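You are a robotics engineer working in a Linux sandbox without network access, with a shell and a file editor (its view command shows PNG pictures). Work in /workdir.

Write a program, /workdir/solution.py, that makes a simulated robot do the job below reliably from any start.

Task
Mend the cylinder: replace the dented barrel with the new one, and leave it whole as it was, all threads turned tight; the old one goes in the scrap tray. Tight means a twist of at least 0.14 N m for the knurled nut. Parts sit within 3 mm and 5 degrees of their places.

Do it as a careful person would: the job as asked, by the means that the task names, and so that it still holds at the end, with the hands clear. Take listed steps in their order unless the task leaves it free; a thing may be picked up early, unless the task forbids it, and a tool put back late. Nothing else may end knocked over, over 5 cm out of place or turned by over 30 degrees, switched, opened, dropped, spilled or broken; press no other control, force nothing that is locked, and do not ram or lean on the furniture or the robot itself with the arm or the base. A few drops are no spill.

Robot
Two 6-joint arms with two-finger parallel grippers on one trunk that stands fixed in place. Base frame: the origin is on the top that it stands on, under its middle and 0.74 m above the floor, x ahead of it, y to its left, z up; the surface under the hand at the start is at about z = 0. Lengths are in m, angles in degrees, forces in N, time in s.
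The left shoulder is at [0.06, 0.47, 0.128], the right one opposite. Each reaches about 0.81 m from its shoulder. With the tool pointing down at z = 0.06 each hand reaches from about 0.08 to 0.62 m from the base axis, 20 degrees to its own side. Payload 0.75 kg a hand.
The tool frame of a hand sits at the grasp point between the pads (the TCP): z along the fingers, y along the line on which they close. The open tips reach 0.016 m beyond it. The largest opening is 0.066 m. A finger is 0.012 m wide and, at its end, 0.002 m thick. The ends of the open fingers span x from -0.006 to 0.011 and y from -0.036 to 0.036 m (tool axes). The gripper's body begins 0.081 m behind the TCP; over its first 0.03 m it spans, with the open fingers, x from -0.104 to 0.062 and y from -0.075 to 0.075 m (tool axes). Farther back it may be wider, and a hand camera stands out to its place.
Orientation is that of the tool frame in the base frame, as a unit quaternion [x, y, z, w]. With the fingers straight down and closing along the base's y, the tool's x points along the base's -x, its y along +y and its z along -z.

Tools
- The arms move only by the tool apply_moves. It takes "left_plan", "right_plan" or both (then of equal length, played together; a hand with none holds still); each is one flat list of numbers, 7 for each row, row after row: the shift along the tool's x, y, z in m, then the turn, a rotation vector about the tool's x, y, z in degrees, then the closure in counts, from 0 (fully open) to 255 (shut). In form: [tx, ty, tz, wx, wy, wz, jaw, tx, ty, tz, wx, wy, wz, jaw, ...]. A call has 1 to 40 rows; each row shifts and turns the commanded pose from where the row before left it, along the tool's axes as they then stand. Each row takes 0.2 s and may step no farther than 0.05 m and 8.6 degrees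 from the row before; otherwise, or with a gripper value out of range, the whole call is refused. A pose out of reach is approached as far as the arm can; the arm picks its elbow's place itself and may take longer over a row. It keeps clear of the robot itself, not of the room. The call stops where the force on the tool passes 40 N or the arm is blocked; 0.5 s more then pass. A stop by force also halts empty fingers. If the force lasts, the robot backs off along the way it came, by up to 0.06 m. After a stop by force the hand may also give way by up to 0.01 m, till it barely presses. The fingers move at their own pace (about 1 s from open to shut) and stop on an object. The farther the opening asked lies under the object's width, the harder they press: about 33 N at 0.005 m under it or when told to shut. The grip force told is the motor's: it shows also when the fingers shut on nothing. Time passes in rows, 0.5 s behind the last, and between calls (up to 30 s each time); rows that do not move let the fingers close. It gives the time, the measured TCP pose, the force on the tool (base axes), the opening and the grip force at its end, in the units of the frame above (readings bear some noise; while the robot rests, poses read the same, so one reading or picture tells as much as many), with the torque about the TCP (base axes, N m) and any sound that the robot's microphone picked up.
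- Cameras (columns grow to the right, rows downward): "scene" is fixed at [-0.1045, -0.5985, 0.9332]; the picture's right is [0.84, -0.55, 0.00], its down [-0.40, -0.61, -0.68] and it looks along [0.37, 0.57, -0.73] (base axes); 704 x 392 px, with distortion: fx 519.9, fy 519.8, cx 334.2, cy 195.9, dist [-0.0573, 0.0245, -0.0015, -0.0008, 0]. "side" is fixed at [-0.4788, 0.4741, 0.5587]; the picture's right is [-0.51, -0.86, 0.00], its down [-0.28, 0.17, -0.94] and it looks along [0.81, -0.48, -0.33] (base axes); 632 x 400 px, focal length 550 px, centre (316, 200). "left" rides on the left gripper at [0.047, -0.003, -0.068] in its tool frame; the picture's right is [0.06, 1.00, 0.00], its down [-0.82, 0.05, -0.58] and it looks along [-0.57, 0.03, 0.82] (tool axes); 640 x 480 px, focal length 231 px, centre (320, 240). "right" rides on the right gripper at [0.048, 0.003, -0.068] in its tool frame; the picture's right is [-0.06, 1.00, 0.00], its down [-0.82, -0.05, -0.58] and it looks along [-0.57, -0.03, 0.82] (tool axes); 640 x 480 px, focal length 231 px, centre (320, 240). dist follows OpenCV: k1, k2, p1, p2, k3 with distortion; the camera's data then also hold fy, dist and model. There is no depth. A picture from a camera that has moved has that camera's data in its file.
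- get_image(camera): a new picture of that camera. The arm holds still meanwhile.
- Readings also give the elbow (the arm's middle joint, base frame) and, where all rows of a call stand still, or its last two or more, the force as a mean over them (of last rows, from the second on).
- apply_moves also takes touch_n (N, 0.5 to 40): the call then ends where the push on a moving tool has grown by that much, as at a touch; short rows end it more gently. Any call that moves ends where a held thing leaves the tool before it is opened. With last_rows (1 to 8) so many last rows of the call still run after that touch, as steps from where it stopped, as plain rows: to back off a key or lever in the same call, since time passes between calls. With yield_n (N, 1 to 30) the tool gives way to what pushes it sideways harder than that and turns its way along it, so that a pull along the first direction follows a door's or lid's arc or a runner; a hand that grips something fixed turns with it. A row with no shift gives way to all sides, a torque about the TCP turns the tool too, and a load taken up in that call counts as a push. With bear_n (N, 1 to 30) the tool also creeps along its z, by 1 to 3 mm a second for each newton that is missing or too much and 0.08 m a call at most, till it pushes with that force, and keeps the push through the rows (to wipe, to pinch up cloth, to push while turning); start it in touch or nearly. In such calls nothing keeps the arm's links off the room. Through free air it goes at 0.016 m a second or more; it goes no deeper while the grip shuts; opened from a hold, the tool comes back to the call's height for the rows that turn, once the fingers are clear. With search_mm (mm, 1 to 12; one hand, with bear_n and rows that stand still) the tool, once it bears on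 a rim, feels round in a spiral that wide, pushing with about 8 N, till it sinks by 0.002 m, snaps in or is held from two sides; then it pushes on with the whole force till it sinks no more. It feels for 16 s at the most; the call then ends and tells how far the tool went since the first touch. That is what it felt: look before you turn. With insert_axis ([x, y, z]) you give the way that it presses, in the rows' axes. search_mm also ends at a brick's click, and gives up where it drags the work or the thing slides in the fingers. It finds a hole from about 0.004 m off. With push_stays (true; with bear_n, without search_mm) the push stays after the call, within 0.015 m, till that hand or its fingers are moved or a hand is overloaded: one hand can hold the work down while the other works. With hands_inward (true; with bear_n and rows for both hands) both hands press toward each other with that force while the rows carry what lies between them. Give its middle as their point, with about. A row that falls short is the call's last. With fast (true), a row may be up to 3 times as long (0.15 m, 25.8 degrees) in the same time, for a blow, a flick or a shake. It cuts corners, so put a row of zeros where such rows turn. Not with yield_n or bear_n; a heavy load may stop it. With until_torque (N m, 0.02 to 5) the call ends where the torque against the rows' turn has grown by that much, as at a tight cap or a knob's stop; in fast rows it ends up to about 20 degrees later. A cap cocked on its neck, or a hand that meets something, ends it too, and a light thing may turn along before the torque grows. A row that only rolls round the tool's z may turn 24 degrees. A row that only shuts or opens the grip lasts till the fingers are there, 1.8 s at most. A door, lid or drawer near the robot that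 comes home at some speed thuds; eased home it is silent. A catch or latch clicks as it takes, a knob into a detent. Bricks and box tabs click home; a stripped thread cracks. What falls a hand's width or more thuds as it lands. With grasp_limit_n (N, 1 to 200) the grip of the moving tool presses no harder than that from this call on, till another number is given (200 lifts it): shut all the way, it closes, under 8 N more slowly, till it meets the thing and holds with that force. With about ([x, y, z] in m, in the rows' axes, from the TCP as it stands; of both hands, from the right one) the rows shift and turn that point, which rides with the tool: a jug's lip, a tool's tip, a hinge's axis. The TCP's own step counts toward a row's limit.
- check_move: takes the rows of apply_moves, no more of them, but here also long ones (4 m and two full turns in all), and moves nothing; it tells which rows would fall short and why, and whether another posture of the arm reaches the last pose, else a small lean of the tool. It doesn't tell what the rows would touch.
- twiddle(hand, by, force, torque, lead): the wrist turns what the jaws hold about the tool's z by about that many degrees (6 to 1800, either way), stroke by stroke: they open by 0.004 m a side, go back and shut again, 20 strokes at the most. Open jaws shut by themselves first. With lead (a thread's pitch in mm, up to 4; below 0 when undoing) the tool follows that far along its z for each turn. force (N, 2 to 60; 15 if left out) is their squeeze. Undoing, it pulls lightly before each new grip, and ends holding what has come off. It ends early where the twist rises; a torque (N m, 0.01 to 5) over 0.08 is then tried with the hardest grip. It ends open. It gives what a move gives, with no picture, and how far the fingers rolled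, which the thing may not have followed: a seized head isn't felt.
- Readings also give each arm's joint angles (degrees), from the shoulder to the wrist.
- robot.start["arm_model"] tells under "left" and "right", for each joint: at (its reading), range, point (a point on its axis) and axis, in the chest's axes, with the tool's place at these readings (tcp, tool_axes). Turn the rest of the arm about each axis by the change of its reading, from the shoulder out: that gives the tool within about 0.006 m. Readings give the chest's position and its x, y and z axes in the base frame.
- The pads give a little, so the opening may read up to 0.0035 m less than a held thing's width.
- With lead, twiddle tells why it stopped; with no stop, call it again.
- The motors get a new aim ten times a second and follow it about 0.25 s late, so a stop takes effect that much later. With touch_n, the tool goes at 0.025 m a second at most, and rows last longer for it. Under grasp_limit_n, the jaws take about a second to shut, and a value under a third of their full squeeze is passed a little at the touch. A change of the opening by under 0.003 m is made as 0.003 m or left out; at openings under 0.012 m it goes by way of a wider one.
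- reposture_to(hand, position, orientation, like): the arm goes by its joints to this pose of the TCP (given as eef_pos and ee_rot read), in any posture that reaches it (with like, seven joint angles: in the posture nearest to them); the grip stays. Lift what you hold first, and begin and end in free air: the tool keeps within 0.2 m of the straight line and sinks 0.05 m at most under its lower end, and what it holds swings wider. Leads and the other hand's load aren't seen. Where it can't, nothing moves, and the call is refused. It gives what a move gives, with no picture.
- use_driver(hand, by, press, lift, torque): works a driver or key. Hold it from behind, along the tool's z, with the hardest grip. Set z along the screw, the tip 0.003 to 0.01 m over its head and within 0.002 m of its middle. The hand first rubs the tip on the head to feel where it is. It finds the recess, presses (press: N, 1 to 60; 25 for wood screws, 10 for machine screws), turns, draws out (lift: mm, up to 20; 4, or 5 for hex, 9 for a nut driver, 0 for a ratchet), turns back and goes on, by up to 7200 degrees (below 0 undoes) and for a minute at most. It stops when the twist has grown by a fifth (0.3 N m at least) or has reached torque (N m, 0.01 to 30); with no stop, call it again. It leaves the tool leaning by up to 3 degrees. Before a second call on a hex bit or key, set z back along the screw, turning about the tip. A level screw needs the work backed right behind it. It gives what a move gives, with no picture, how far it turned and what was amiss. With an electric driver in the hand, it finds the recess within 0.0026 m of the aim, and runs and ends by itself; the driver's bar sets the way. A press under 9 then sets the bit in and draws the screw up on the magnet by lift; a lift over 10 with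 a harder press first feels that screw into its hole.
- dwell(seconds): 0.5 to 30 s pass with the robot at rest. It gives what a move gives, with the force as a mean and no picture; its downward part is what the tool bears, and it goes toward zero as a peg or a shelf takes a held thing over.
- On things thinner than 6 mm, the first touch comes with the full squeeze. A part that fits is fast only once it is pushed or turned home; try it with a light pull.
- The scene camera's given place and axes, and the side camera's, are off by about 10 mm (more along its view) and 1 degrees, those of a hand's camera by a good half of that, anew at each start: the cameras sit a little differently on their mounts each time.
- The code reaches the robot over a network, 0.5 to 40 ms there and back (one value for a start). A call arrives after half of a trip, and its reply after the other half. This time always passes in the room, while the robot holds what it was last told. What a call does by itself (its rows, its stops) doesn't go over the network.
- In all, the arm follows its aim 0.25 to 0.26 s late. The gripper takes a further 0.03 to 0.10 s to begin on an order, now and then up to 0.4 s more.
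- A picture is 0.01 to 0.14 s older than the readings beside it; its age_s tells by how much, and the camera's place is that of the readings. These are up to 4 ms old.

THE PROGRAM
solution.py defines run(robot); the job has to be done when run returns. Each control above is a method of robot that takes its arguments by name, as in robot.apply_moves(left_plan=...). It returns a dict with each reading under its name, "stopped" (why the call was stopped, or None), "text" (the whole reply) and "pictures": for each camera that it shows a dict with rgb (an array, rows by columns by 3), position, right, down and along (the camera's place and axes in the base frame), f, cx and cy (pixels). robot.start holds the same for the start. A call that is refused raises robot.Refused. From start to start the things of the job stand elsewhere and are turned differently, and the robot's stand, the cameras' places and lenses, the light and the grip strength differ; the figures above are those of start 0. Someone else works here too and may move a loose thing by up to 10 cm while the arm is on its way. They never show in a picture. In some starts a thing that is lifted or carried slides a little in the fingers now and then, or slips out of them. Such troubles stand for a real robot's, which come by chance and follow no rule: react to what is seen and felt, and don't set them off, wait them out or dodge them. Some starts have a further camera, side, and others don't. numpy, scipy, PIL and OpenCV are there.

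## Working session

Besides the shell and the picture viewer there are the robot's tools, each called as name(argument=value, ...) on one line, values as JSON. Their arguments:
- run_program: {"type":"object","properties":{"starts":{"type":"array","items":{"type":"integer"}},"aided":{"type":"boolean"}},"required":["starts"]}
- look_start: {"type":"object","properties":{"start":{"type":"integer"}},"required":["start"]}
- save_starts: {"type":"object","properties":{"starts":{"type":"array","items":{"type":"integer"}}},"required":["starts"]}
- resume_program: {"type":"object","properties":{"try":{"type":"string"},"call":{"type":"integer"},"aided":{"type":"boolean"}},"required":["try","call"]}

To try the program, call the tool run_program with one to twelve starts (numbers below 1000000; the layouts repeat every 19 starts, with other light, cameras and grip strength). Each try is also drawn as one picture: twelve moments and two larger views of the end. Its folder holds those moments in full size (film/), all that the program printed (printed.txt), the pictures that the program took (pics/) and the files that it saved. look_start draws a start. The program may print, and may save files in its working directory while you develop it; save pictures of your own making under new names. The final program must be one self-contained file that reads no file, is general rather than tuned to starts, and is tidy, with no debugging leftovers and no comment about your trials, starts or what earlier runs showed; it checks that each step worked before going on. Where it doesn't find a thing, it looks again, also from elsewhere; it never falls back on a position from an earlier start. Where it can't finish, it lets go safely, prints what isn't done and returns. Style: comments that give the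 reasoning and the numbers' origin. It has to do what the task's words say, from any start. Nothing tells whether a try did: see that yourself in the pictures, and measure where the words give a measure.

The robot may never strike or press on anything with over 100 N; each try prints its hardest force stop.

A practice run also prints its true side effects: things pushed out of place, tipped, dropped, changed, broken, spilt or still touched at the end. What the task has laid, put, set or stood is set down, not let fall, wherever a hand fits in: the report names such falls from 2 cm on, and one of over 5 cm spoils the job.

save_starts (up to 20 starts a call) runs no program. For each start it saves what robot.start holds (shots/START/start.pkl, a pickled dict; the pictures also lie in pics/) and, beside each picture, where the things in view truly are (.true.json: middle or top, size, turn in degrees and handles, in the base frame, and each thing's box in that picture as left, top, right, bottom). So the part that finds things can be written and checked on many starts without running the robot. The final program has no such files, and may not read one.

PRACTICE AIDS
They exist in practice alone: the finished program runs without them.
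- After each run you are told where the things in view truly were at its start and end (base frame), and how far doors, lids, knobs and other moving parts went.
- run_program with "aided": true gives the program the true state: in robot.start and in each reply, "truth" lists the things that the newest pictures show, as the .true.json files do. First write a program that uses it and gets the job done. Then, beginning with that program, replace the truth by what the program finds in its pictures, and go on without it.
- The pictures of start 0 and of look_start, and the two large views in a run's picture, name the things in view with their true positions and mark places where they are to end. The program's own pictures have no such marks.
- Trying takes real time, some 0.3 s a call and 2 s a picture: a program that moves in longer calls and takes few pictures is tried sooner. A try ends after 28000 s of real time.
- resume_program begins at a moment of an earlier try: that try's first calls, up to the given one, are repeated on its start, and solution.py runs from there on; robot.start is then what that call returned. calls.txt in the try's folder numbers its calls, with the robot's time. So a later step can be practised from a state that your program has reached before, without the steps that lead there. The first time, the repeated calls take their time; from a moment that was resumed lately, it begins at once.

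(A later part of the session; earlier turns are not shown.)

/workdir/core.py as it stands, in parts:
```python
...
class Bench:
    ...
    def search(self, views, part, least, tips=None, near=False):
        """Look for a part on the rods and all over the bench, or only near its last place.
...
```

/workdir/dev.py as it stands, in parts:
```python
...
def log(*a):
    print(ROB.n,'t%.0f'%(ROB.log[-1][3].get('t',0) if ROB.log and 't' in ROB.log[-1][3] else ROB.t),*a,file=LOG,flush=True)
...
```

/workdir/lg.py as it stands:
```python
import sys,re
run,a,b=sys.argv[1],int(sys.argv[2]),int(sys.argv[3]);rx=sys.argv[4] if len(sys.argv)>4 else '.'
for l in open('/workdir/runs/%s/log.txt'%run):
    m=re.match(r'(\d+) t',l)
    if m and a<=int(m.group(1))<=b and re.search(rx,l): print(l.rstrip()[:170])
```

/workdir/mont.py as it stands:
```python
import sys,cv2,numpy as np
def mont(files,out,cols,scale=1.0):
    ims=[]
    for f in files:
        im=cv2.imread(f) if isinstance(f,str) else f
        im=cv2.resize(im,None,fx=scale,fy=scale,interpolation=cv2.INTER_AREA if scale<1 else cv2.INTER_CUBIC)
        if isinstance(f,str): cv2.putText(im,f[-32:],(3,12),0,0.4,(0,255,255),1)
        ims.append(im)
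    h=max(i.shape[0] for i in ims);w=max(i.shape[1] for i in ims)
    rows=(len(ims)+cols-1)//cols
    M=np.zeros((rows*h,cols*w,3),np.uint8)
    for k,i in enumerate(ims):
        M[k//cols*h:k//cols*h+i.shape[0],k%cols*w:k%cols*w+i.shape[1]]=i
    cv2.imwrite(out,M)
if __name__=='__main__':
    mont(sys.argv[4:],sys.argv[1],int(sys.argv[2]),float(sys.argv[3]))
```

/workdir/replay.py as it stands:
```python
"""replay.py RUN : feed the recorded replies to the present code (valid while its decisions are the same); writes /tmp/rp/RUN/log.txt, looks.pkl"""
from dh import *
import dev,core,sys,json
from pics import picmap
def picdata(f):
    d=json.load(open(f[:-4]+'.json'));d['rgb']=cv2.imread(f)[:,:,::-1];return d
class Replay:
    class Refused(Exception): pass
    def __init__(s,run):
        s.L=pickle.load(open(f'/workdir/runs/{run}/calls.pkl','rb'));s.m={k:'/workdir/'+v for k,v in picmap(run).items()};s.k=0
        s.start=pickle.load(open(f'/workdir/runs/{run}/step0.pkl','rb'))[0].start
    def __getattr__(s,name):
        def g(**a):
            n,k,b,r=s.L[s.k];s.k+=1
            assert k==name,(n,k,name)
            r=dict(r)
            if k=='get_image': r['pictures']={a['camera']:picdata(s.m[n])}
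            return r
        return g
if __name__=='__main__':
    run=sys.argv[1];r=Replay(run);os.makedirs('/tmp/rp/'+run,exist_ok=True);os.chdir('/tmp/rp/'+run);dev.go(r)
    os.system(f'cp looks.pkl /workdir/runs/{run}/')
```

run_program(starts=[112,113,114,115,116,117,118,119,120,121,122,129], aided=true)

```text
start 112: the program ran to its end; ended at 1337 s after 734 calls; force stops 0; side effects: none; picture: runs/037_start112/film.png
truly, at the start (base frame, m): new barrel middle [0.222, 0.113, 0.035], turned 136.0 degrees; end cover middle [0.185, -0.025, 0.149], turned -90.0 degrees; knurled nut middle [0.162, -0.002, 0.17], turned -90.0 degrees; knurled nut middle [0.208, -0.002, 0.17], turned -90.0 degrees; knurled nut middle [0.162, -0.048, 0.17], turned -90.0 degrees; knurled nut middle [0.208, -0.048, 0.17], turned -90.0 degrees; dented barrel middle [0.185, -0.025, 0.105], turned -90.0 degrees; scrap tray top [0.185, -0.199, 0.004], turned -102.0 degrees; scrap tray middle [0.185, -0.199, 0.018], turned -102.0 degrees; leaflet middle [0.464, 0.043, 0.133], turned -108.0 degrees; blue parts tray middle [0.205, 0.295, 0.008], turned -90.0 degrees
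truly, at the end (base frame, m): new barrel middle [0.185, -0.026, 0.105], turned 112.0 degrees; end cover middle [0.185, -0.026, 0.148], turned -90.0 degrees; knurled nut middle [0.162, -0.002, 0.17], turned 10.0 degrees; knurled nut middle [0.208, -0.002, 0.17], turned 41.0 degrees; knurled nut middle [0.162, -0.048, 0.17], turned 97.0 degrees; knurled nut middle [0.208, -0.048, 0.17], turned 20.0 degrees; dented barrel middle [0.186, -0.196, 0.039], turned -114.0 degrees; scrap tray top [0.185, -0.199, 0.004], turned -102.0 degrees; blue parts tray middle [0.205, 0.295, 0.008], turned -90.0 degrees; scrap tray middle [0.185, -0.199, 0.018], turned -102.0 degrees

start 113: the program ran to its end; ended at 1336 s after 768 calls; force stops 0; side effects: none; picture: runs/037_start113/film.png
truly, at the start (base frame, m): new barrel middle [0.154, 0.081, 0.035], turned 99.0 degrees; end cover middle [0.235, 0.125, 0.149], turned -90.0 degrees; knurled nut middle [0.212, 0.148, 0.17], turned -90.0 degrees; knurled nut middle [0.258, 0.148, 0.17], turned -90.0 degrees; knurled nut middle [0.212, 0.102, 0.17], turned -90.0 degrees; knurled nut middle [0.258, 0.102, 0.17], turned -90.0 degrees; dented barrel middle [0.235, 0.125, 0.105], turned -90.0 degrees; scrap tray top [0.139, -0.108, 0.004], turned -92.0 degrees; leaflet middle [0.485, 0.219, 0.133], turned -78.0 degrees; blue parts tray middle [0.255, 0.445, 0.008], turned -90.0 degrees
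truly, at the end (base frame, m): new barrel middle [0.235, 0.125, 0.105], turned 24.0 degrees; end cover middle [0.235, 0.125, 0.148], turned -90.0 degrees; knurled nut middle [0.212, 0.148, 0.17], turned 34.0 degrees; knurled nut middle [0.258, 0.148, 0.17], turned 49.0 degrees; knurled nut middle [0.212, 0.102, 0.17], turned 32.0 degrees; knurled nut middle [0.258, 0.102, 0.17], turned -27.0 degrees; dented barrel middle [0.144, -0.111, 0.039], turned -124.0 degrees; blue parts tray middle [0.255, 0.445, 0.008], turned -90.0 degrees; leaflet middle [0.485, 0.219, 0.133], turned -78.0 degrees

start 114: the program ran to its end; ended at 1372 s after 756 calls; force stops 0; side effects: none; picture: runs/037_start114/film.png
truly, at the start (base frame, m): new barrel middle [0.325, 0.144, 0.035], turned -49.0 degrees; end cover middle [0.235, 0.075, 0.149], turned -90.0 degrees; knurled nut middle [0.212, 0.098, 0.17], turned -90.0 degrees; knurled nut middle [0.258, 0.098, 0.17], turned -90.0 degrees; knurled nut middle [0.212, 0.052, 0.17], turned -90.0 degrees; knurled nut middle [0.258, 0.052, 0.17], turned -90.0 degrees; dented barrel middle [0.235, 0.075, 0.105], turned -90.0 degrees; scrap tray top [0.319, -0.164, 0.004], turned -79.0 degrees; leaflet middle [0.513, 0.198, 0.133], turned -83.0 degrees; scrap tray middle [0.319, -0.164, 0.018], turned -79.0 degrees; blue parts tray middle [0.255, 0.395, 0.008], turned -90.0 degrees
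truly, at the end (base frame, m): new barrel middle [0.235, 0.074, 0.105], turned -105.0 degrees; end cover middle [0.235, 0.075, 0.148], turned -90.0 degrees; knurled nut middle [0.212, 0.098, 0.17], turned 45.0 degrees; knurled nut middle [0.258, 0.098, 0.17], turned 36.0 degrees; knurled nut middle [0.212, 0.052, 0.17], turned 36.0 degrees; knurled nut middle [0.258, 0.052, 0.17], turned 29.0 degrees; dented barrel middle [0.313, -0.169, 0.039], turned -175.0 degrees; scrap tray top [0.319, -0.164, 0.004], turned -79.0 degrees; blue parts tray middle [0.255, 0.395, 0.008], turned -90.0 degrees; leaflet middle [0.513, 0.198, 0.133], turned -83.0 degrees; scrap tray middle [0.319, -0.164, 0.018], turned -79.0 degrees
315 the new barrel is not where it was; looking again
334 the new barrel is not where it was; looking again

start 115: the program ran to its end; ended at 1727 s after 915 calls; force stops 0; side effects: none; picture: runs/037_start115/film.png
truly, at the start (base frame, m): new barrel middle [0.35, 0.018, 0.035], turned 38.0 degrees; end cover middle [0.235, 0.125, 0.149], turned -90.0 degrees; knurled nut middle [0.212, 0.148, 0.17], turned -90.0 degrees; knurled nut middle [0.258, 0.148, 0.17], turned -90.0 degrees; knurled nut middle [0.212, 0.102, 0.17], turned -90.0 degrees; knurled nut middle [0.258, 0.102, 0.17], turned -90.0 degrees; dented barrel middle [0.235, 0.125, 0.105], turned -90.0 degrees; scrap tray top [0.182, -0.144, 0.004], turned -91.0 degrees; leaflet middle [0.578, 0.113, 0.133], turned -74.0 degrees; blue parts tray middle [0.255, 0.445, 0.008], turned -90.0 degrees
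truly, at the end (base frame, m): new barrel middle [0.235, 0.125, 0.105], turned 5.0 degrees; end cover middle [0.235, 0.125, 0.148], turned -90.0 degrees; knurled nut middle [0.212, 0.148, 0.17], turned 31.0 degrees; knurled nut middle [0.258, 0.148, 0.17], turned 50.0 degrees; knurled nut middle [0.212, 0.102, 0.17], turned -43.0 degrees; knurled nut middle [0.258, 0.102, 0.17], turned -37.0 degrees; dented barrel middle [0.181, -0.145, 0.039], turned -90.0 degrees; scrap tray top [0.182, -0.144, 0.004], turned -91.0 degrees; blue parts tray middle [0.255, 0.445, 0.008], turned -90.0 degrees
245 the nut 4 is not where it was; looking again
737 the nut 4 is not where it was; looking again
768 the nut 4 is not where it was; looking again
799 the nut 4 is not where it was; looking again

start 116: the program ran to its end; ended at 1337 s after 792 calls; force stops 0; side effects: none; picture: runs/037_start116/film.png
truly, at the start (base frame, m): new barrel middle [0.234, 0.165, 0.035], turned 92.0 degrees; end cover middle [0.235, 0.025, 0.149], turned -90.0 degrees; knurled nut middle [0.212, 0.048, 0.17], turned -90.0 degrees; knurled nut middle [0.258, 0.048, 0.17], turned -90.0 degrees; knurled nut middle [0.212, 0.002, 0.17], turned -90.0 degrees; knurled nut middle [0.258, 0.002, 0.17], turned -90.0 degrees; dented barrel middle [0.235, 0.025, 0.105], turned -90.0 degrees; scrap tray top [0.236, -0.212, 0.004], turned -100.0 degrees; scrap tray middle [0.236, -0.212, 0.018], turned -100.0 degrees; leaflet middle [0.577, 0.093, 0.133], turned -74.0 degrees; blue parts tray middle [0.255, 0.345, 0.008], turned -90.0 degrees
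truly, at the end (base frame, m): new barrel middle [0.235, 0.025, 0.105], turned 52.0 degrees; end cover middle [0.235, 0.025, 0.148], turned -90.0 degrees; knurled nut middle [0.212, 0.048, 0.17], turned 44.0 degrees; knurled nut middle [0.258, 0.048, 0.17], turned 42.0 degrees; knurled nut middle [0.212, 0.002, 0.17], turned -27.0 degrees; knurled nut middle [0.258, 0.002, 0.17], turned 16.0 degrees; dented barrel middle [0.238, -0.21, 0.039], turned -123.0 degrees; scrap tray top [0.237, -0.212, 0.004], turned -100.0 degrees; blue parts tray middle [0.256, 0.344, 0.008], turned -90.0 degrees; scrap tray middle [0.237, -0.212, 0.018], turned -100.0 degrees

start 117: the program ran to its end; ended at 1328 s after 744 calls; force stops 0; side effects: none; picture: runs/037_start117/film.png
truly, at the start (base frame, m): new barrel middle [0.149, 0.111, 0.035], turned -29.0 degrees; end cover middle [0.235, 0.125, 0.149], turned -90.0 degrees; knurled nut middle [0.212, 0.148, 0.17], turned -90.0 degrees; knurled nut middle [0.258, 0.148, 0.17], turned -90.0 degrees; knurled nut middle [0.212, 0.102, 0.17], turned -90.0 degrees; knurled nut middle [0.258, 0.102, 0.17], turned -90.0 degrees; dented barrel middle [0.235, 0.125, 0.105], turned -90.0 degrees; scrap tray top [0.237, -0.172, 0.004], turned -123.0 degrees; blue parts tray middle [0.255, 0.445, 0.008], turned -90.0 degrees; leaflet middle [0.524, 0.049, 0.133], turned -82.0 degrees; scrap tray middle [0.237, -0.172, 0.018], turned -123.0 degrees
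truly, at the end (base frame, m): new barrel middle [0.235, 0.125, 0.105], turned 74.0 degrees; end cover middle [0.235, 0.125, 0.148], turned -90.0 degrees; knurled nut middle [0.212, 0.148, 0.17], turned 1.0 degrees; knurled nut middle [0.258, 0.148, 0.17], turned 46.0 degrees; knurled nut middle [0.212, 0.102, 0.17], turned -8.0 degrees; knurled nut middle [0.258, 0.102, 0.17], turned 40.0 degrees; dented barrel middle [0.243, -0.176, 0.039], turned 14.0 degrees; scrap tray top [0.237, -0.172, 0.004], turned -123.0 degrees; blue parts tray middle [0.255, 0.445, 0.008], turned -90.0 degrees; scrap tray middle [0.237, -0.172, 0.018], turned -123.0 degrees

start 118: the program ran to its end; ended at 1296 s after 737 calls; force stops 0; side effects: none; picture: runs/037_start118/film.png
truly, at the start (base frame, m): new barrel middle [0.29, 0.124, 0.035], turned -133.0 degrees; end cover middle [0.185, -0.025, 0.149], turned -90.0 degrees; knurled nut middle [0.162, -0.002, 0.17], turned -90.0 degrees; knurled nut middle [0.208, -0.002, 0.17], turned -90.0 degrees; knurled nut middle [0.162, -0.048, 0.17], turned -90.0 degrees; knurled nut middle [0.208, -0.048, 0.17], turned -90.0 degrees; dented barrel middle [0.185, -0.025, 0.105], turned -90.0 degrees; scrap tray top [0.089, -0.203, 0.004], turned -96.0 degrees; leaflet middle [0.484, -0.139, 0.133], turned -88.0 degrees; scrap tray middle [0.089, -0.203, 0.018], turned -96.0 degrees; blue parts tray middle [0.205, 0.295, 0.008], turned -90.0 degrees
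truly, at the end (base frame, m): new barrel middle [0.185, -0.025, 0.105], turned -169.0 degrees; end cover middle [0.184, -0.025, 0.148], turned -90.0 degrees; knurled nut middle [0.162, -0.002, 0.17], turned 139.0 degrees; knurled nut middle [0.208, -0.002, 0.17], turned 39.0 degrees; knurled nut middle [0.162, -0.048, 0.17], turned 56.0 degrees; knurled nut middle [0.208, -0.048, 0.17], turned 50.0 degrees; dented barrel middle [0.09, -0.198, 0.039], turned -57.0 degrees; scrap tray top [0.09, -0.203, 0.004], turned -96.0 degrees; blue parts tray middle [0.205, 0.295, 0.008], turned -90.0 degrees

start 119: the program ran to its end; ended at 1302 s after 707 calls; force stops 0; side effects: none; picture: runs/037_start119/film.png
truly, at the start (base frame, m): new barrel middle [0.374, 0.068, 0.035], turned 3.0 degrees; end cover middle [0.235, 0.125, 0.149], turned -90.0 degrees; knurled nut middle [0.212, 0.148, 0.17], turned -90.0 degrees; knurled nut middle [0.258, 0.148, 0.17], turned -90.0 degrees; knurled nut middle [0.212, 0.102, 0.17], turned -90.0 degrees; knurled nut middle [0.258, 0.102, 0.17], turned -90.0 degrees; dented barrel middle [0.235, 0.125, 0.105], turned -90.0 degrees; scrap tray top [0.139, -0.159, 0.004], turned -87.0 degrees; leaflet middle [0.587, 0.13, 0.133], turned -91.0 degrees; blue parts tray middle [0.255, 0.445, 0.008], turned -90.0 degrees
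truly, at the end (base frame, m): new barrel middle [0.235, 0.125, 0.105], turned -7.0 degrees; end cover middle [0.235, 0.125, 0.148], turned -90.0 degrees; knurled nut middle [0.212, 0.148, 0.17], turned 32.0 degrees; knurled nut middle [0.258, 0.148, 0.17], turned -37.0 degrees; knurled nut middle [0.212, 0.102, 0.17], turned 63.0 degrees; knurled nut middle [0.258, 0.102, 0.17], turned 10.0 degrees; dented barrel middle [0.145, -0.161, 0.039], turned -30.0 degrees; scrap tray top [0.139, -0.159, 0.004], turned -87.0 degrees; blue parts tray middle [0.256, 0.445, 0.008], turned -90.0 degrees
315 the new barrel is not where it was; looking again

start 120: the program ran to its end; ended at 1371 s after 762 calls; force stops 0; side effects: none; picture: runs/037_start120/film.png
truly, at the start (base frame, m): new barrel middle [0.045, 0.178, 0.035], turned -60.0 degrees; end cover middle [0.235, 0.125, 0.149], turned -90.0 degrees; knurled nut middle [0.212, 0.148, 0.17], turned -90.0 degrees; knurled nut middle [0.258, 0.148, 0.17], turned -90.0 degrees; knurled nut middle [0.212, 0.102, 0.17], turned -90.0 degrees; knurled nut middle [0.258, 0.102, 0.17], turned -90.0 degrees; dented barrel middle [0.235, 0.125, 0.105], turned -90.0 degrees; scrap tray top [0.174, -0.162, 0.004], turned -94.0 degrees; blue parts tray middle [0.255, 0.445, 0.008], turned -90.0 degrees; leaflet middle [0.503, 0.181, 0.133], turned -107.0 degrees
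truly, at the end (base frame, m): new barrel middle [0.235, 0.125, 0.105], turned -69.0 degrees; end cover middle [0.235, 0.125, 0.148], turned -90.0 degrees; knurled nut middle [0.212, 0.148, 0.17], turned -21.0 degrees; knurled nut middle [0.258, 0.148, 0.17], turned 37.0 degrees; knurled nut middle [0.212, 0.102, 0.17], turned -26.0 degrees; knurled nut middle [0.258, 0.102, 0.17], turned 37.0 degrees; dented barrel middle [0.175, -0.163, 0.039], turned -97.0 degrees; scrap tray top [0.174, -0.162, 0.004], turned -94.0 degrees; blue parts tray middle [0.257, 0.445, 0.008], turned -90.0 degrees; leaflet middle [0.503, 0.181, 0.133], turned -107.0 degrees
375 the end cover is not where it was; looking again

start 121: the program ran to its end; ended at 1330 s after 765 calls; force stops 0; side effects: none; picture: runs/037_start121/film.png
truly, at the start (base frame, m): new barrel middle [0.133, 0.096, 0.035], turned 112.0 degrees; end cover middle [0.235, 0.025, 0.149], turned -90.0 degrees; knurled nut middle [0.212, 0.048, 0.17], turned -90.0 degrees; knurled nut middle [0.258, 0.048, 0.17], turned -90.0 degrees; knurled nut middle [0.212, 0.002, 0.17], turned -90.0 degrees; knurled nut middle [0.258, 0.002, 0.17], turned -90.0 degrees; dented barrel middle [0.235, 0.025, 0.105], turned -90.0 degrees; scrap tray top [0.25, -0.25, 0.004], turned -77.0 degrees; scrap tray middle [0.25, -0.25, 0.018], turned -77.0 degrees; leaflet middle [0.595, 0.106, 0.133], turned -99.0 degrees; blue parts tray middle [0.255, 0.345, 0.008], turned -90.0 degrees
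truly, at the end (base frame, m): new barrel middle [0.235, 0.025, 0.105], turned 121.0 degrees; end cover middle [0.234, 0.025, 0.148], turned -90.0 degrees; knurled nut middle [0.212, 0.048, 0.17], turned 1.0 degrees; knurled nut middle [0.258, 0.048, 0.17], turned 32.0 degrees; knurled nut middle [0.212, 0.002, 0.17], turned 30.0 degrees; knurled nut middle [0.258, 0.002, 0.17], turned 45.0 degrees; dented barrel middle [0.251, -0.246, 0.039], turned -131.0 degrees; scrap tray top [0.251, -0.249, 0.004], turned -77.0 degrees; blue parts tray middle [0.256, 0.344, 0.008], turned -90.0 degrees; scrap tray middle [0.251, -0.249, 0.018], turned -77.0 degrees

start 122: the program ran to its end; ended at 1344 s after 799 calls; force stops 0; side effects: none; picture: runs/037_start122/film.png
truly, at the start (base frame, m): new barrel middle [0.176, 0.126, 0.035], turned 127.0 degrees; end cover middle [0.185, -0.025, 0.149], turned -90.0 degrees; knurled nut middle [0.162, -0.002, 0.17], turned -90.0 degrees; knurled nut middle [0.208, -0.002, 0.17], turned -90.0 degrees; knurled nut middle [0.162, -0.048, 0.17], turned -90.0 degrees; knurled nut middle [0.208, -0.048, 0.17], turned -90.0 degrees; dented barrel middle [0.185, -0.025, 0.105], turned -90.0 degrees; scrap tray top [0.23, -0.217, 0.004], turned -111.0 degrees; leaflet middle [0.479, -0.15, 0.133], turned -88.0 degrees; scrap tray middle [0.23, -0.217, 0.018], turned -111.0 degrees; blue parts tray middle [0.205, 0.295, 0.008], turned -90.0 degrees
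truly, at the end (base frame, m): new barrel middle [0.185, -0.025, 0.105], turned 106.0 degrees; end cover middle [0.185, -0.025, 0.148], turned -90.0 degrees; knurled nut middle [0.162, -0.002, 0.17], turned -40.0 degrees; knurled nut middle [0.208, -0.002, 0.17], turned 22.0 degrees; knurled nut middle [0.162, -0.048, 0.17], turned 55.0 degrees; knurled nut middle [0.208, -0.048, 0.17], turned 29.0 degrees; dented barrel middle [0.23, -0.217, 0.039], turned -127.0 degrees; scrap tray top [0.23, -0.217, 0.004], turned -111.0 degrees; blue parts tray middle [0.205, 0.295, 0.008], turned -90.0 degrees; scrap tray middle [0.23, -0.217, 0.018], turned -111.0 degrees; leaflet middle [0.479, -0.15, 0.133], turned -88.0 degrees

start 129: the program ran to its end; ended at 1536 s after 836 calls; force stops 0; side effects: none; picture: runs/037_start129/film.png
truly, at the start (base frame, m): new barrel middle [0.299, -0.003, 0.035], turned -100.0 degrees; end cover middle [0.165, 0.075, 0.149], turned 90.0 degrees; knurled nut middle [0.188, 0.052, 0.17], turned 90.0 degrees; knurled nut middle [0.142, 0.052, 0.17], turned 90.0 degrees; knurled nut middle [0.188, 0.098, 0.17], turned 90.0 degrees; knurled nut middle [0.142, 0.098, 0.17], turned 90.0 degrees; dented barrel middle [0.165, 0.075, 0.105], turned 90.0 degrees; scrap tray top [0.265, 0.226, 0.004], turned 126.0 degrees; scrap tray middle [0.265, 0.226, 0.018], turned 126.0 degrees; blue parts tray middle [0.145, -0.245, 0.008], turned 90.0 degrees
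truly, at the end (base frame, m): new barrel middle [0.165, 0.075, 0.105], turned -133.0 degrees; end cover middle [0.166, 0.074, 0.148], turned 90.0 degrees; knurled nut middle [0.188, 0.052, 0.17], turned 177.0 degrees; knurled nut middle [0.142, 0.052, 0.17], turned -172.0 degrees; knurled nut middle [0.188, 0.098, 0.17], turned -118.0 degrees; knurled nut middle [0.142, 0.098, 0.17], turned -35.0 degrees; dented barrel middle [0.263, 0.226, 0.039], turned 130.0 degrees; scrap tray top [0.265, 0.226, 0.004], turned 126.0 degrees; scrap tray middle [0.265, 0.226, 0.018], turned 126.0 degrees; blue parts tray middle [0.145, -0.245, 0.008], turned 90.0 degrees
343 the new barrel is not where it was; looking again
370 the new barrel is not where it was; looking again
```

```bash
cd /workdir && python3 lg.py 037_start115 232 300 | cut -c1-170 | grep -v "locate\|stroke" | head -40; echo ......; python3 lg.py 037_start115 725 840 | cut -c1-170 | grep -v "locate\|stroke" | head -70
```

```text
232 t484    hold 0.88 [-0.1 -0.1 0.2|-0.0 -0.4 -0.0] 0.0207
234 t487    hold 0.87 [-0.0 -0.0 0.0|-0.0 -0.2 -0.0] 0.0207
242 t494   felt 0.9 8 off [ 0.6 -0.1  0.9]
245 t497    confirm nut 4 False 0.60
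245 t497 SAY the nut 4 is not where it was; looking again
245 t497  RECOVER 0.0328
247 t499  SURVEY
258 t526  surveyed ['(0.172 -0.137 0.0000 -90)', '(0.237 0.452 0.0000 -89)'] (0.222 0.133 0.0000 0) (-0.009 0.008 0.0000 0)
258 t526   search nut 4  0.00 False best raw 0.69
258 t526  SURVEY
269 t564  surveyed ['(0.170 -0.136 0.0000 89)', '(0.237 0.452 0.0000 -89)'] (0.222 0.133 0.0000 0) (-0.009 0.009 0.0000 0)
269 t564   search nut 4  0.70 (0.210 0.295 -0.0007 0) best raw 0.70
272 t592   search nut 4 near 0.70 (0.211 0.295 -0.0011 0) best raw 0.70
272 t592 STEP 4 end cover to one side
272 t592  TAKE end cover left turn 270 tilt 0  (0.222 0.133 0.1400 0)
276 t600    confirm end cover True 0.85 [0.0 0.0 0.0|0.0 0.0 0.0] True rise 0.0
278 t601    confirm end cover True 0.84 [0.0 0.0 0.1|0.0 0.0 0.0] True rise 0.1
285 t608   felt 0.0 6 off [ 0.2  0.2 -1.1]
290 t614   felt 0.4 4 off [ 0.5  0.6 -0.4]
292 t616    hold 0.84 [-0.2 -0.0 -2.5|0.3 -0.4 -0.0] 0.0597
292 t616  taken 0.0597 33.1
292 t616  PUT end cover to one side
295 t621    hold 0.84 [-0.0 0.0 0.1|-0.1 -0.0 -0.0] 0.0597
297 t625    hold 0.82 [0.0 0.0 -0.0|-0.1 0.0 -0.1] 0.0597
......
728 t1263   tighten True [0.04 0.08 0.09 0.1  0.13 0.14 0.2  0.19 0.24 0.06] 0.0203 33.2
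731 t1265    confirm nut 3 True 0.76 [0.0 0.0 0.0|0.0 0.0 0.0] True rise 0.0
731 t1265 STEP 11 nut 4 onto the cylinder
731 t1265  TAKE nut 4 left turn 312 tilt 0  (0.211 0.295 -0.0011 0)
735 t1271    confirm nut 4 True 0.74 [0.4 -0.1 -0.4|0.0 0.0 0.0] False (0.211 0.295 -0.0015 0)
737 t1273    confirm nut 4 False 0.57
737 t1273 SAY the nut 4 is not where it was; looking again
737 t1273  RECOVER 0.0324
739 t1275  SURVEY
750 t1302  surveyed ['(0.172 -0.137 0.0000 89)', '(0.241 0.451 0.0000 -89)'] (0.222 0.133 0.0000 0) (-0.009 0.009 0.0000 0)
750 t1302   search nut 4  0.00 False best raw 0.67
750 t1302  SURVEY
761 t1339  surveyed ['(0.169 -0.136 0.0000 89)', '(0.241 0.451 0.0000 -89)'] (0.222 0.133 0.0000 0) (-0.009 0.009 0.0000 0)
761 t1339   search nut 4  0.60 (0.210 0.295 -0.0008 0) best raw 0.68
764 t1365   search nut 4 near 0.68 (0.211 0.295 -0.0011 0) best raw 0.68
764 t1365  TAKE nut 4 left turn 333 tilt 0  (0.211 0.295 -0.0011 0)
766 t1368    confirm nut 4 True 0.67 [-0.1 0.0 0.2|-0.0 0.0 -0.0] False (0.211 0.295 -0.0008 0)
768 t1370    confirm nut 4 False 0.55
768 t1370 SAY the nut 4 is not where it was; looking again
768 t1370  RECOVER 0.0324
770 t1372  SURVEY
781 t1399  surveyed ['(0.172 -0.137 0.0000 88)', '(0.240 0.451 0.0000 -89)'] (0.222 0.133 0.0000 0) (-0.010 0.009 0.0000 0)
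781 t1399   search nut 4  0.00 False best raw 0.66
781 t1399  SURVEY
792 t1437  surveyed ['(0.170 -0.137 0.0000 89)', '(0.240 0.451 0.0000 -89)'] (0.222 0.133 0.0000 0) (-0.010 0.009 0.0000 0)
792 t1437   search nut 4  0.50 (0.210 0.294 -0.0011 0) best raw 0.66
795 t1463   search nut 4 near 0.68 (0.210 0.295 -0.0001 0) best raw 0.68
795 t1463  TAKE nut 4 left turn 354 tilt 0  (0.210 0.295 -0.0001 0)
797 t1466    confirm nut 4 True 0.62 [-0.2 0.0 0.1|0.0 0.0 -0.0] False (0.210 0.295 -0.0001 0)
799 t1468    confirm nut 4 False 0.59
799 t1468 SAY the nut 4 is not where it was; looking again
799 t1468  RECOVER 0.0324
801 t1470  SURVEY
812 t1496  surveyed ['(0.172 -0.137 0.0000 88)', '(0.241 0.451 0.0000 -89)'] (0.222 0.133 0.0000 0) (-0.011 0.009 0.0000 0)
812 t1496   search nut 4  0.00 False best raw 0.68
812 t1496  SURVEY
823 t1534  surveyed ['(0.170 -0.137 0.0000 89)', '(0.241 0.451 0.0000 -89)'] (0.222 0.133 0.0000 0) (-0.011 0.009 0.0000 0)
823 t1534   search nut 4  0.45 (0.211 0.294 -0.0007 0) best raw 0.69
826 t1560   search nut 4 near 0.74 (0.211 0.295 -0.0017 0) best raw 0.74
826 t1560  TAKE nut 4 left turn 15 tilt 0  (0.211 0.295 -0.0017 0)
828 t1563    confirm nut 4 True 0.73 [-0.2 -0.1 0.1|0.0 -0.0 0.0] False (0.211 0.295 -0.0016 0)
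830 t1565    confirm nut 4 True 0.73 [0.2 0.4 0.6|-0.0 0.0 -0.0] False (0.211 0.295 -0.0010 0)
835 t1570   felt 0.2 4 off [ 0.6 -0.6  0.2]
839 t1575    hold 0.89 [-0.4 0.2 -0.1|0.1 0.0 0.0] 0.0207
839 t1575  taken 0.0207 32.9
839 t1575  PUT nut 4 onto the cylinder
```

```bash
cd /workdir && python3 lg.py 037_start114 305 360 | cut -c1-170 | grep -v "locate\|stroke" | head -30; echo ......; python3 lg.py 037_start129 335 410 | cut -c1-170 | grep -v "locate\|stroke" | head -40
```

```text
305 t584   felt 1.7 8 off [0.2 0.  1.7]
308 t587    confirm dented barrel True 0.83 [0.3 0.1 -0.6|-0.0 -0.0 0.0] False (0.323 -0.178 0.0035 -83)
308 t587 STEP 6 new barrel onto the cylinder
308 t587  TAKE new barrel left turn 357 tilt 0  (0.330 0.134 -0.0002 0)
313 t599    confirm new barrel True 0.83 [0.2 0.5 0.3|0.0 -0.0 0.0] False (0.330 0.134 0.0001 0)
315 t600    confirm new barrel False 0.19
315 t600 SAY the new barrel is not where it was; looking again
315 t600  RECOVER 0.063
317 t603  SURVEY
328 t628  surveyed ['(0.327 -0.174 0.0000 -78)', '(0.255 0.383 0.0000 -89)'] (0.241 0.064 0.0000 0) (0.005 -0.014 0.0000 0)
328 t628   search new barrel  0.74 (0.358 0.075 -0.0014 0) best raw 0.74
331 t638   search new barrel near 0.78 (0.365 0.068 0.0257 axis -179 TIP 81) best raw 0.78
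331 t638  TAKE new barrel left turn 180 tilt 90  (0.365 0.068 0.0257 axis -179 TIP 81)
334 t650    confirm new barrel True 0.71 [-5.7 -8.3 3.8|0.0 8.3 -0.1] False (0.362 0.076 0.0319 axis -179 TIP 89)
334 t650    confirm new barrel False 0.71
334 t650 SAY the new barrel is not where it was; looking again
334 t650  RECOVER 0.063
336 t652  SURVEY
347 t677  surveyed ['(0.327 -0.174 0.0000 -78)', '(0.255 0.382 0.0000 -88)'] (0.241 0.064 0.0000 0) (0.004 -0.014 0.0000 0)
347 t677   search new barrel  0.69 (0.359 0.075 -0.0025 0) best raw 0.77
350 t695   search new barrel near 0.78 (0.358 0.075 -0.0012 0) best raw 0.78
350 t695  TAKE new barrel left turn 324 tilt 0  (0.358 0.075 -0.0012 0)
352 t698    confirm new barrel True 0.81 [-0.1 0.3 0.0|0.0 0.0 -0.0] False (0.358 0.075 -0.0011 0)
354 t699    confirm new barrel True 0.76 [-0.4 0.3 1.0|0.0 0.0 -0.0] False (0.358 0.075 -0.0001 0)
360 t706   felt 0.3 6 off [-0.1 -0.5  0.3]
......
337 t630   felt 2.7 8 off [ 0.4 -0.6  2.7]
340 t633    confirm dented barrel True 0.70 [-0.2 0.1 -0.3|0.0 0.0 0.0] False (0.276 0.227 0.0049 37)
340 t633 STEP 6 new barrel onto the cylinder
340 t633  TAKE new barrel left turn 288 tilt 10  (0.310 -0.003 -0.0019 -1)
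343 t637    confirm new barrel False 0.10
343 t637 SAY the new barrel is not where it was; looking again
343 t637  RECOVER 0.0632
345 t640  SURVEY
356 t665  surveyed ['(0.276 0.227 0.0000 -55)', '(0.144 -0.240 0.0000 -91)'] (0.174 0.078 0.0000 -1) (0.005 0.005 0.0000 0)
356 t665   search new barrel  0.00 False best raw 0.63
356 t665  SURVEY
367 t707  surveyed ['(0.285 0.231 0.0000 -55)', '(0.150 -0.245 0.0000 88)'] (0.174 0.078 0.0000 -1) (0.004 0.004 0.0000 0)
367 t707   search new barrel  0.67 (0.032 -0.240 0.0277 axis 0 TIP 90) best raw 0.67
370 t739   search new barrel near 0.00 False best raw 0.59
370 t739    confirm new barrel False 0.10
370 t739 SAY the new barrel is not where it was; looking again
370 t739  RECOVER 0.0631
372 t742  SURVEY
382 t767  surveyed ['(0.280 0.240 0.0000 -54)', '(0.150 -0.246 0.0000 88)'] (0.174 0.078 0.0000 -1) (0.004 0.004 0.0000 0)
382 t767   search new barrel  0.74 (0.267 -0.086 -0.0021 -1) best raw 0.74
384 t774   search new barrel near 0.84 (0.266 -0.089 -0.0006 -1) best raw 0.84
384 t774  TAKE new barrel left turn 303 tilt 25  (0.266 -0.088 -0.0006 -1)
388 t788    confirm new barrel True 0.73 [0.6 2.8 -0.4|0.0 0.0 0.0] False (0.266 -0.086 -0.0010 -1)
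390 t790    confirm new barrel True 0.71 [0.2 0.3 0.6|-0.0 -0.0 -0.0] False (0.267 -0.085 -0.0005 -1)
397 t797   felt 0.9 6 off [-0.9 -1.9  0.9]
402 t802    hold 0.87 [0.4 -0.1 -0.0|0.0 0.1 -0.0] 0.0507
402 t802  taken 0.0507 33.3
402 t802  PUT new barrel onto the cylinder
405 t807    hold 0.80 [0.1 0.0 -0.2|0.1 -0.1 -0.0] 0.0507
408 t811   felt 0.0 3 off [-1.  -0.6 -2.5]
409 t811    hold 0.83 [0.0 0.0 0.0|0.0 0.0 -0.0] 0.0507
```

```bash
cd /workdir && cat ov.py pics.py lk.py; python3 ov.py 037_start115:737:6 037_start115:768:6 037_start115:245:6 037_start115:830:6
```

```text
"""ov.py RUN:call:partidx ... -> overlay of a part's edges (green supported, red not) -> v/m.png"""
from lk import *
def overlay(K,n,idx,s=4,T=None):
    l=K.at(n);v=K.view(l);b=K.bench(l);p=b.parts[idx];T=p.pose if T is None else T
    sc,T=b.sight(v,p,T,6)
    others=[(STAND,b.stand)]+[(o.shape,o.pose) for o in b.standing() if o is not p]+v.hiding
    pts,ways=visible_edges(v.pic,v.camera,[(p.shape,T)],others);px,nm=in_picture(v.pic,v.camera,pts,ways)
    off,sure=v.pic.edges_near(px,nm,2);ok=np.minimum(1.5*(sure*np.exp(-.5*(off/.7)**2)).max(1),1)
    c=px.mean(0).astype(int);h=int(max(np.ptp(px,axis=0).max()/2+10,30));s=240/h
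    M=np.array([[s,0,240-s*c[0]],[0,s,240-s*c[1]]]);im=cv2.warpAffine(v.pic.rgb[:,:,::-1],M,(480,480),flags=cv2.INTER_CUBIC)
    for q,o in zip(px,ok): cv2.circle(im,tuple(np.rint(M@np.r_[q,1]).astype(int)),2,(0,int(255*o),int(255*(1-o))),-1)
    cv2.putText(im,'%s %d %.2f'%(K.run,l['n'],sc),(3,14),0,.5,(0,255,255));return im
if __name__=='__main__':
    Ks={};ims=[]
    for a in sys.argv[1:]:
        r,n,i=a.split(':');Ks.setdefault(r,None);Ks[r]=Ks[r] or Looks(r);ims.append(overlay(Ks[r],int(n),int(i)))
    while len(ims)%3: ims.append(ims[0]*0)
    cv2.imwrite('v/m.png',np.vstack([np.hstack(ims[k:k+3]) for k in range(0,len(ims),3)]))
"""pics.py RUN call [call...] -> v/m.png montage of the pictures taken at (or next after) these calls"""
import sys,glob,os
from mont import mont
def picmap(run):
    calls=[int(l.split()[0]) for l in open(f'runs/{run}/calls.txt') if 'get_image' in l]
    fs=[f for f in sorted(glob.glob(f'runs/{run}/pics/*.png'),key=lambda f:int(os.path.basename(f).split('_')[0])) if not os.path.basename(f).startswith('000')]
    return dict(zip(calls[len(calls)-len(fs):],fs))
if __name__=='__main__':
    m=picmap(sys.argv[1]);fs=[m[min(c for c in m if c>=int(a))] for a in sys.argv[2:]]
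    print(fs);mont(fs,'v/m.png',2 if len(fs)<5 else 3,1.0 if len(fs)<5 else .75)
"""recorded looks as Views"""
from dh import *
from replay import picdata,picmap
import copy
class Looks:
    def __init__(s,run):
        s.run=run;s.L=pickle.load(open(f'/workdir/runs/{run}/looks.pkl','rb'));s.m=picmap(run)
        spy,s.job=pickle.load(open(f'/workdir/runs/{run}/step0.pkl','rb'));migrate(s.job);s.stand=s.job.bench.stand
        c=[t for t in spy.start['truth'] if t['name']=='end cover'][0]['centre']
        s.off=s.stand[:2,3]-c[:2];s.yaw=wrap(heading(s.stand)-[t for t in spy.start['truth'] if t['name']=='end cover'][0]['yaw'],90);s.c=np.array(c)
    def to_map(s,p): return s.stand[:3,3]*[1,1,0]+spin(s.yaw)[:3,:3]@(np.array(p)-s.c*[1,1,0])
    def bench(s,l):
        b=Bench(s.stand);b.bare=s.job.bench.bare;b.origin=s.job.bench.origin
        for p,(T,m) in zip(b.parts,l['parts']): p.pose,p.mounted=T,m
        b.scrap_tray.pose,b.parts_tray.pose=l['trays']
        if l['held']: b.lifted=[p for p in b.parts if p.name==l['held'][0]][0]
        return b
    def view(s,l):
        v=View.__new__(View);v.pic=Picture(picdata('/workdir/'+s.m[l['n']]));v.pic.sharpen(l['soft'])
        v.pic.free=np.unpackbits(l['free']).reshape(480,640)>0;v.camera,v.wood=l['camera'],l['wood']
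        v.hiding=[(s.bench(l).lifted.shape,l['held'][1])] if l['held'] else []
        return v
    def at(s,n): return [l for l in s.L if l['n']>=n][0]
```

View /workdir/v/m.png

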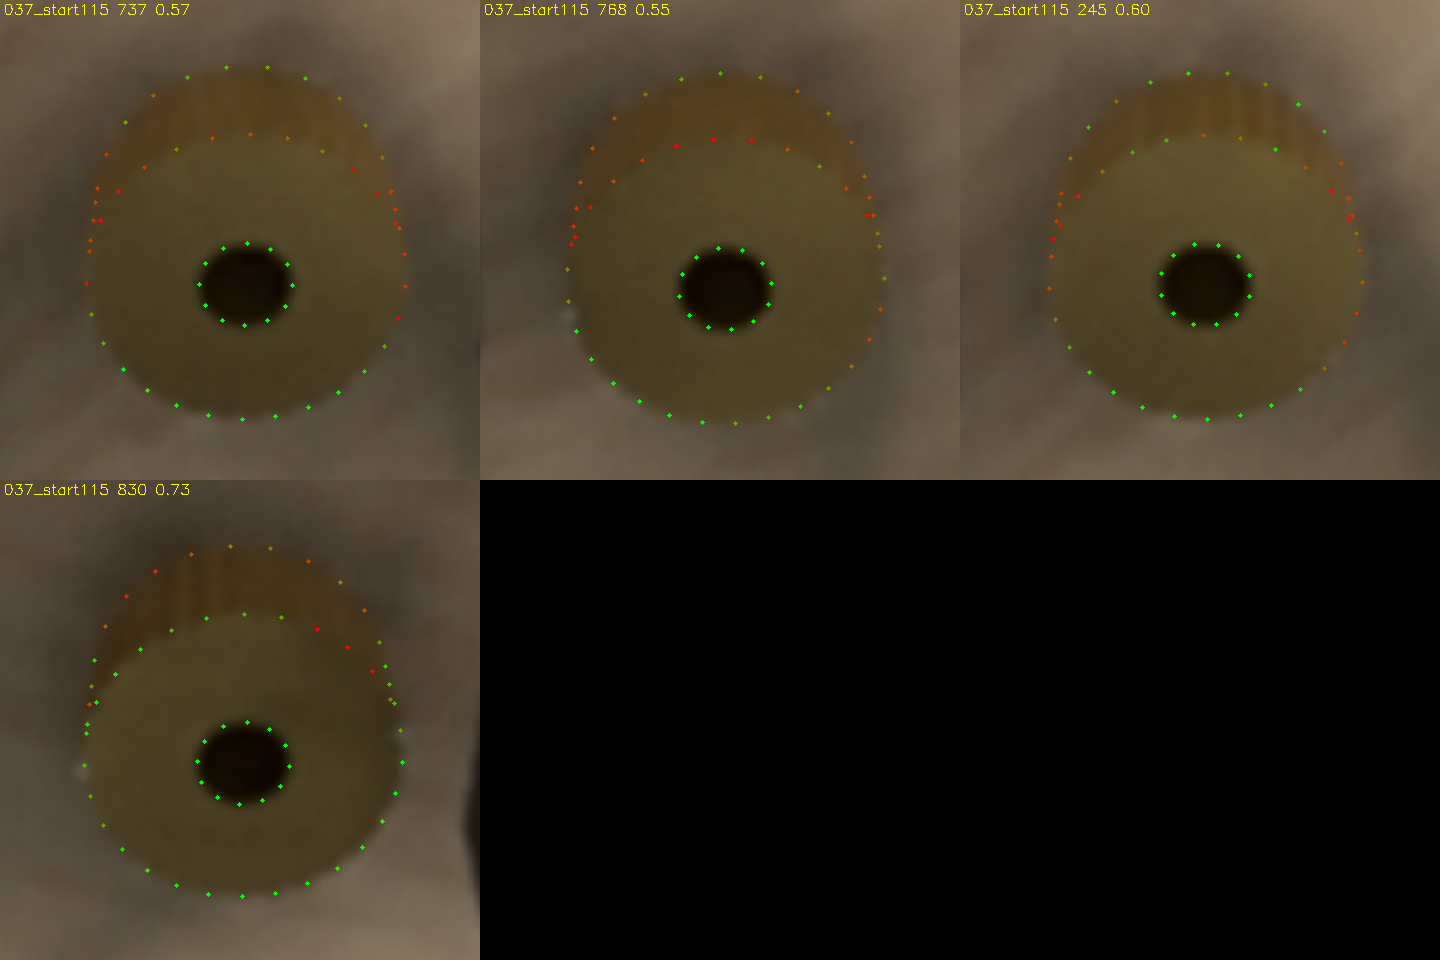

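```bash
cd /workdir && python3 pics.py 037_start114 331 334 && cp v/m.png v/a.png && python3 pics.py 037_start129 347 350 352 354 356 343
```

```text
['runs/037_start114/pics/375_left.png', 'runs/037_start114/pics/379_left.png']
['runs/037_start129/pics/394_left.png', 'runs/037_start129/pics/396_left.png', 'runs/037_start129/pics/398_left.png', 'runs/037_start129/pics/401_left.png', 'runs/037_start129/pics/403_left.png', 'runs/037_start129/pics/389_left.png']
```

View /workdir/v/a.png

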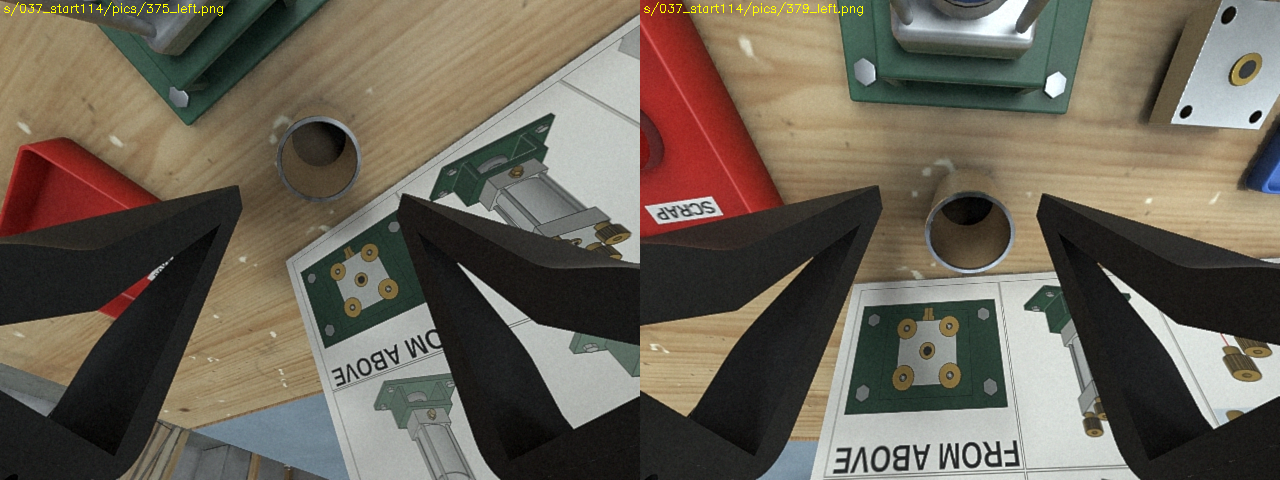

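View /workdir/v/m.png

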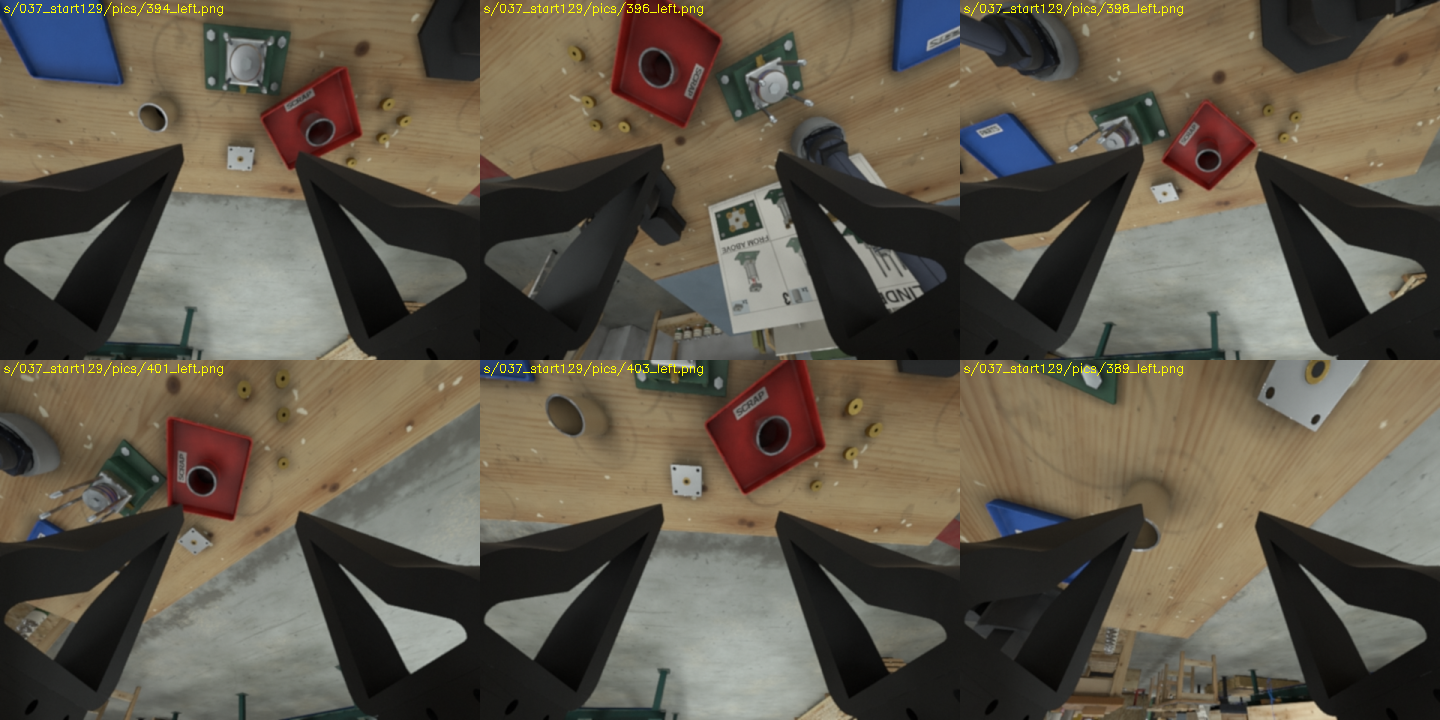

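```bash
cd /workdir && ls *.py | tr '\n' ' '; cat dh.py replay.py | head -90; python3 - <<'E'
import re,glob
import numpy as np
T={};F=[]
for f in sorted(glob.glob('runs/03[47]_start*/log.txt')):
    for l in open(f):
        m=re.search(r'confirm (\w+ \w+) (True|False) ([\d.]+)(.*)',l)
        if m:
            k=re.sub(r' \d','',m[1])+(' mounted' if 'rise' in m[4] else '')
            if m[2]=='True': T.setdefault(k,[]).append(float(m[3]))
            else: F.append((f.split('/')[1],l.split()[0],m[1],m[3]))
for k,v in T.items(): print(k,len(v),np.percentile(v,[0,1,5,25,50]).round(2))
print(F)
E
```

```text
an1.py an2.py an3.py an4.py an5.py an6.py an7.py an8.py ba.py boot.py build.py cal0.py cal1.py cal2.py cal3.py cal4.py core.py dev.py dev0.py dh.py dv.py e1.py e2.py e3.py ed.py ex1.py ex2.py fake.py fakeall.py final.py kin0.py lay.py lg.py lk.py m1.py m2.py mkcp.py mont.py ov.py pics.py replay.py slides.py solution.py summ.py summ2.py t1.py t10.py t11.py t12.py t13.py t14.py t15.py t16.py t17.py t18.py t19.py t2.py t3.py t4.py t5.py t6.py t7.py t8.py t9.py """dev harness: call counting, checkpoints"""
import sys; sys.path.insert(0,'/workdir')
from core import *
import pickle, os, time
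np.set_printoptions(precision=4,suppress=True,linewidth=200)
class Spy:
    def __init__(s,robot,n=0):
        s._r=robot; s.n=n; s.start=robot.start; s.Refused=robot.Refused; s.truth=robot.start.get('truth'); s.log=[]
    def __getattr__(s,k):
        if k.startswith('_'): raise AttributeError(k)
        f=getattr(s._r,k)
        def g(**a):
            s.n+=1
            r=f(**a)
            if r.get('truth'): s.truth=r['truth']
            s.log.append((s.n,k,a,{x:y for x,y in r.items() if x!='pictures'}))
            return r
        return g
    def __getstate__(s): return {'n':s.n,'start':s.start,'log':s.log,'truth':s.truth}
    def __setstate__(s,d): s.__dict__.update(d)
def save(name,robot,obj):
    pickle.dump((robot,obj),open(name+'.pkl','wb')); print('CHECKPOINT',name,'call',robot.n)
def migrate(job):
    """give old checkpoints the present parts"""
    b=getattr(job,'bench',None)
    if b:
        for p,n in zip(b.parts,Bench(b.stand).parts):
            keep={k:v for k,v in p.__dict__.items() if k in('pose','mounted','turn','seat')}
            p.__dict__.update(n.__dict__);p.__dict__.update(keep)
def load(path,robot):
    spy,obj=pickle.load(open(path,'rb')); spy._r=robot; spy.Refused=robot.Refused
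    migrate(obj)
    return spy,obj
def things(tr,name): return [t for t in tr if t['name']==name]
def brief(r):
    keys=('left_','right_','chest','t:','left joints','right joints')
    return ' | '.join(l for l in r['text'].split('\n') if not l.startswith(keys))
"""replay.py RUN : feed the recorded replies to the present code (valid while its decisions are the same); writes /tmp/rp/RUN/log.txt, looks.pkl"""
from dh import *
import dev,core,sys,json
from pics import picmap
def picdata(f):
    d=json.load(open(f[:-4]+'.json'));d['rgb']=cv2.imread(f)[:,:,::-1];return d
class Replay:
    class Refused(Exception): pass
    def __init__(s,run):
        s.L=pickle.load(open(f'/workdir/runs/{run}/calls.pkl','rb'));s.m={k:'/workdir/'+v for k,v in picmap(run).items()};s.k=0
        s.start=pickle.load(open(f'/workdir/runs/{run}/step0.pkl','rb'))[0].start
    def __getattr__(s,name):
        def g(**a):
            n,k,b,r=s.L[s.k];s.k+=1
            assert k==name,(n,k,name)
            r=dict(r)
            if k=='get_image': r['pictures']={a['camera']:picdata(s.m[n])}
            return r
        return g
if __name__=='__main__':
    run=sys.argv[1];r=Replay(run);os.makedirs('/tmp/rp/'+run,exist_ok=True);os.chdir('/tmp/rp/'+run);dev.go(r)
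    os.system(f'cp looks.pkl /workdir/runs/{run}/')
nut mounted 384 [0.72 0.73 0.77 0.82 0.87]
nut 288 [0.62 0.67 0.69 0.8  0.92]
end cover mounted 72 [0.82 0.83 0.84 0.87 0.92]
end cover 73 [0.74 0.74 0.77 0.85 0.92]
dented barrel mounted 48 [0.75 0.75 0.76 0.85 0.88]
dented barrel 24 [0.67 0.67 0.69 0.77 0.78]
new barrel 66 [0.7  0.71 0.71 0.78 0.82]
new barrel mounted 24 [0.76 0.77 0.81 0.88 0.9 ]
[('034_start106', '586', 'nut 2', '0.15'), ('034_start107', '328', 'new barrel', '0.09'), ('037_start114', '315', 'new barrel', '0.19'), ('037_start114', '334', 'new barrel', '0.71'), ('037_start115', '245', 'nut 4', '0.60'), ('037_start115', '737', 'nut 4', '0.57'), ('037_start115', '768', 'nut 4', '0.55'), ('037_start115', '799', 'nut 4', '0.59'), ('037_start119', '315', 'new barrel', '0.07'), ('037_start120', '375', 'end cover', '0.12'), ('037_start129', '343', 'new barrel', '0.10'), ('037_start129', '370', 'new barrel', '0.10')]
```

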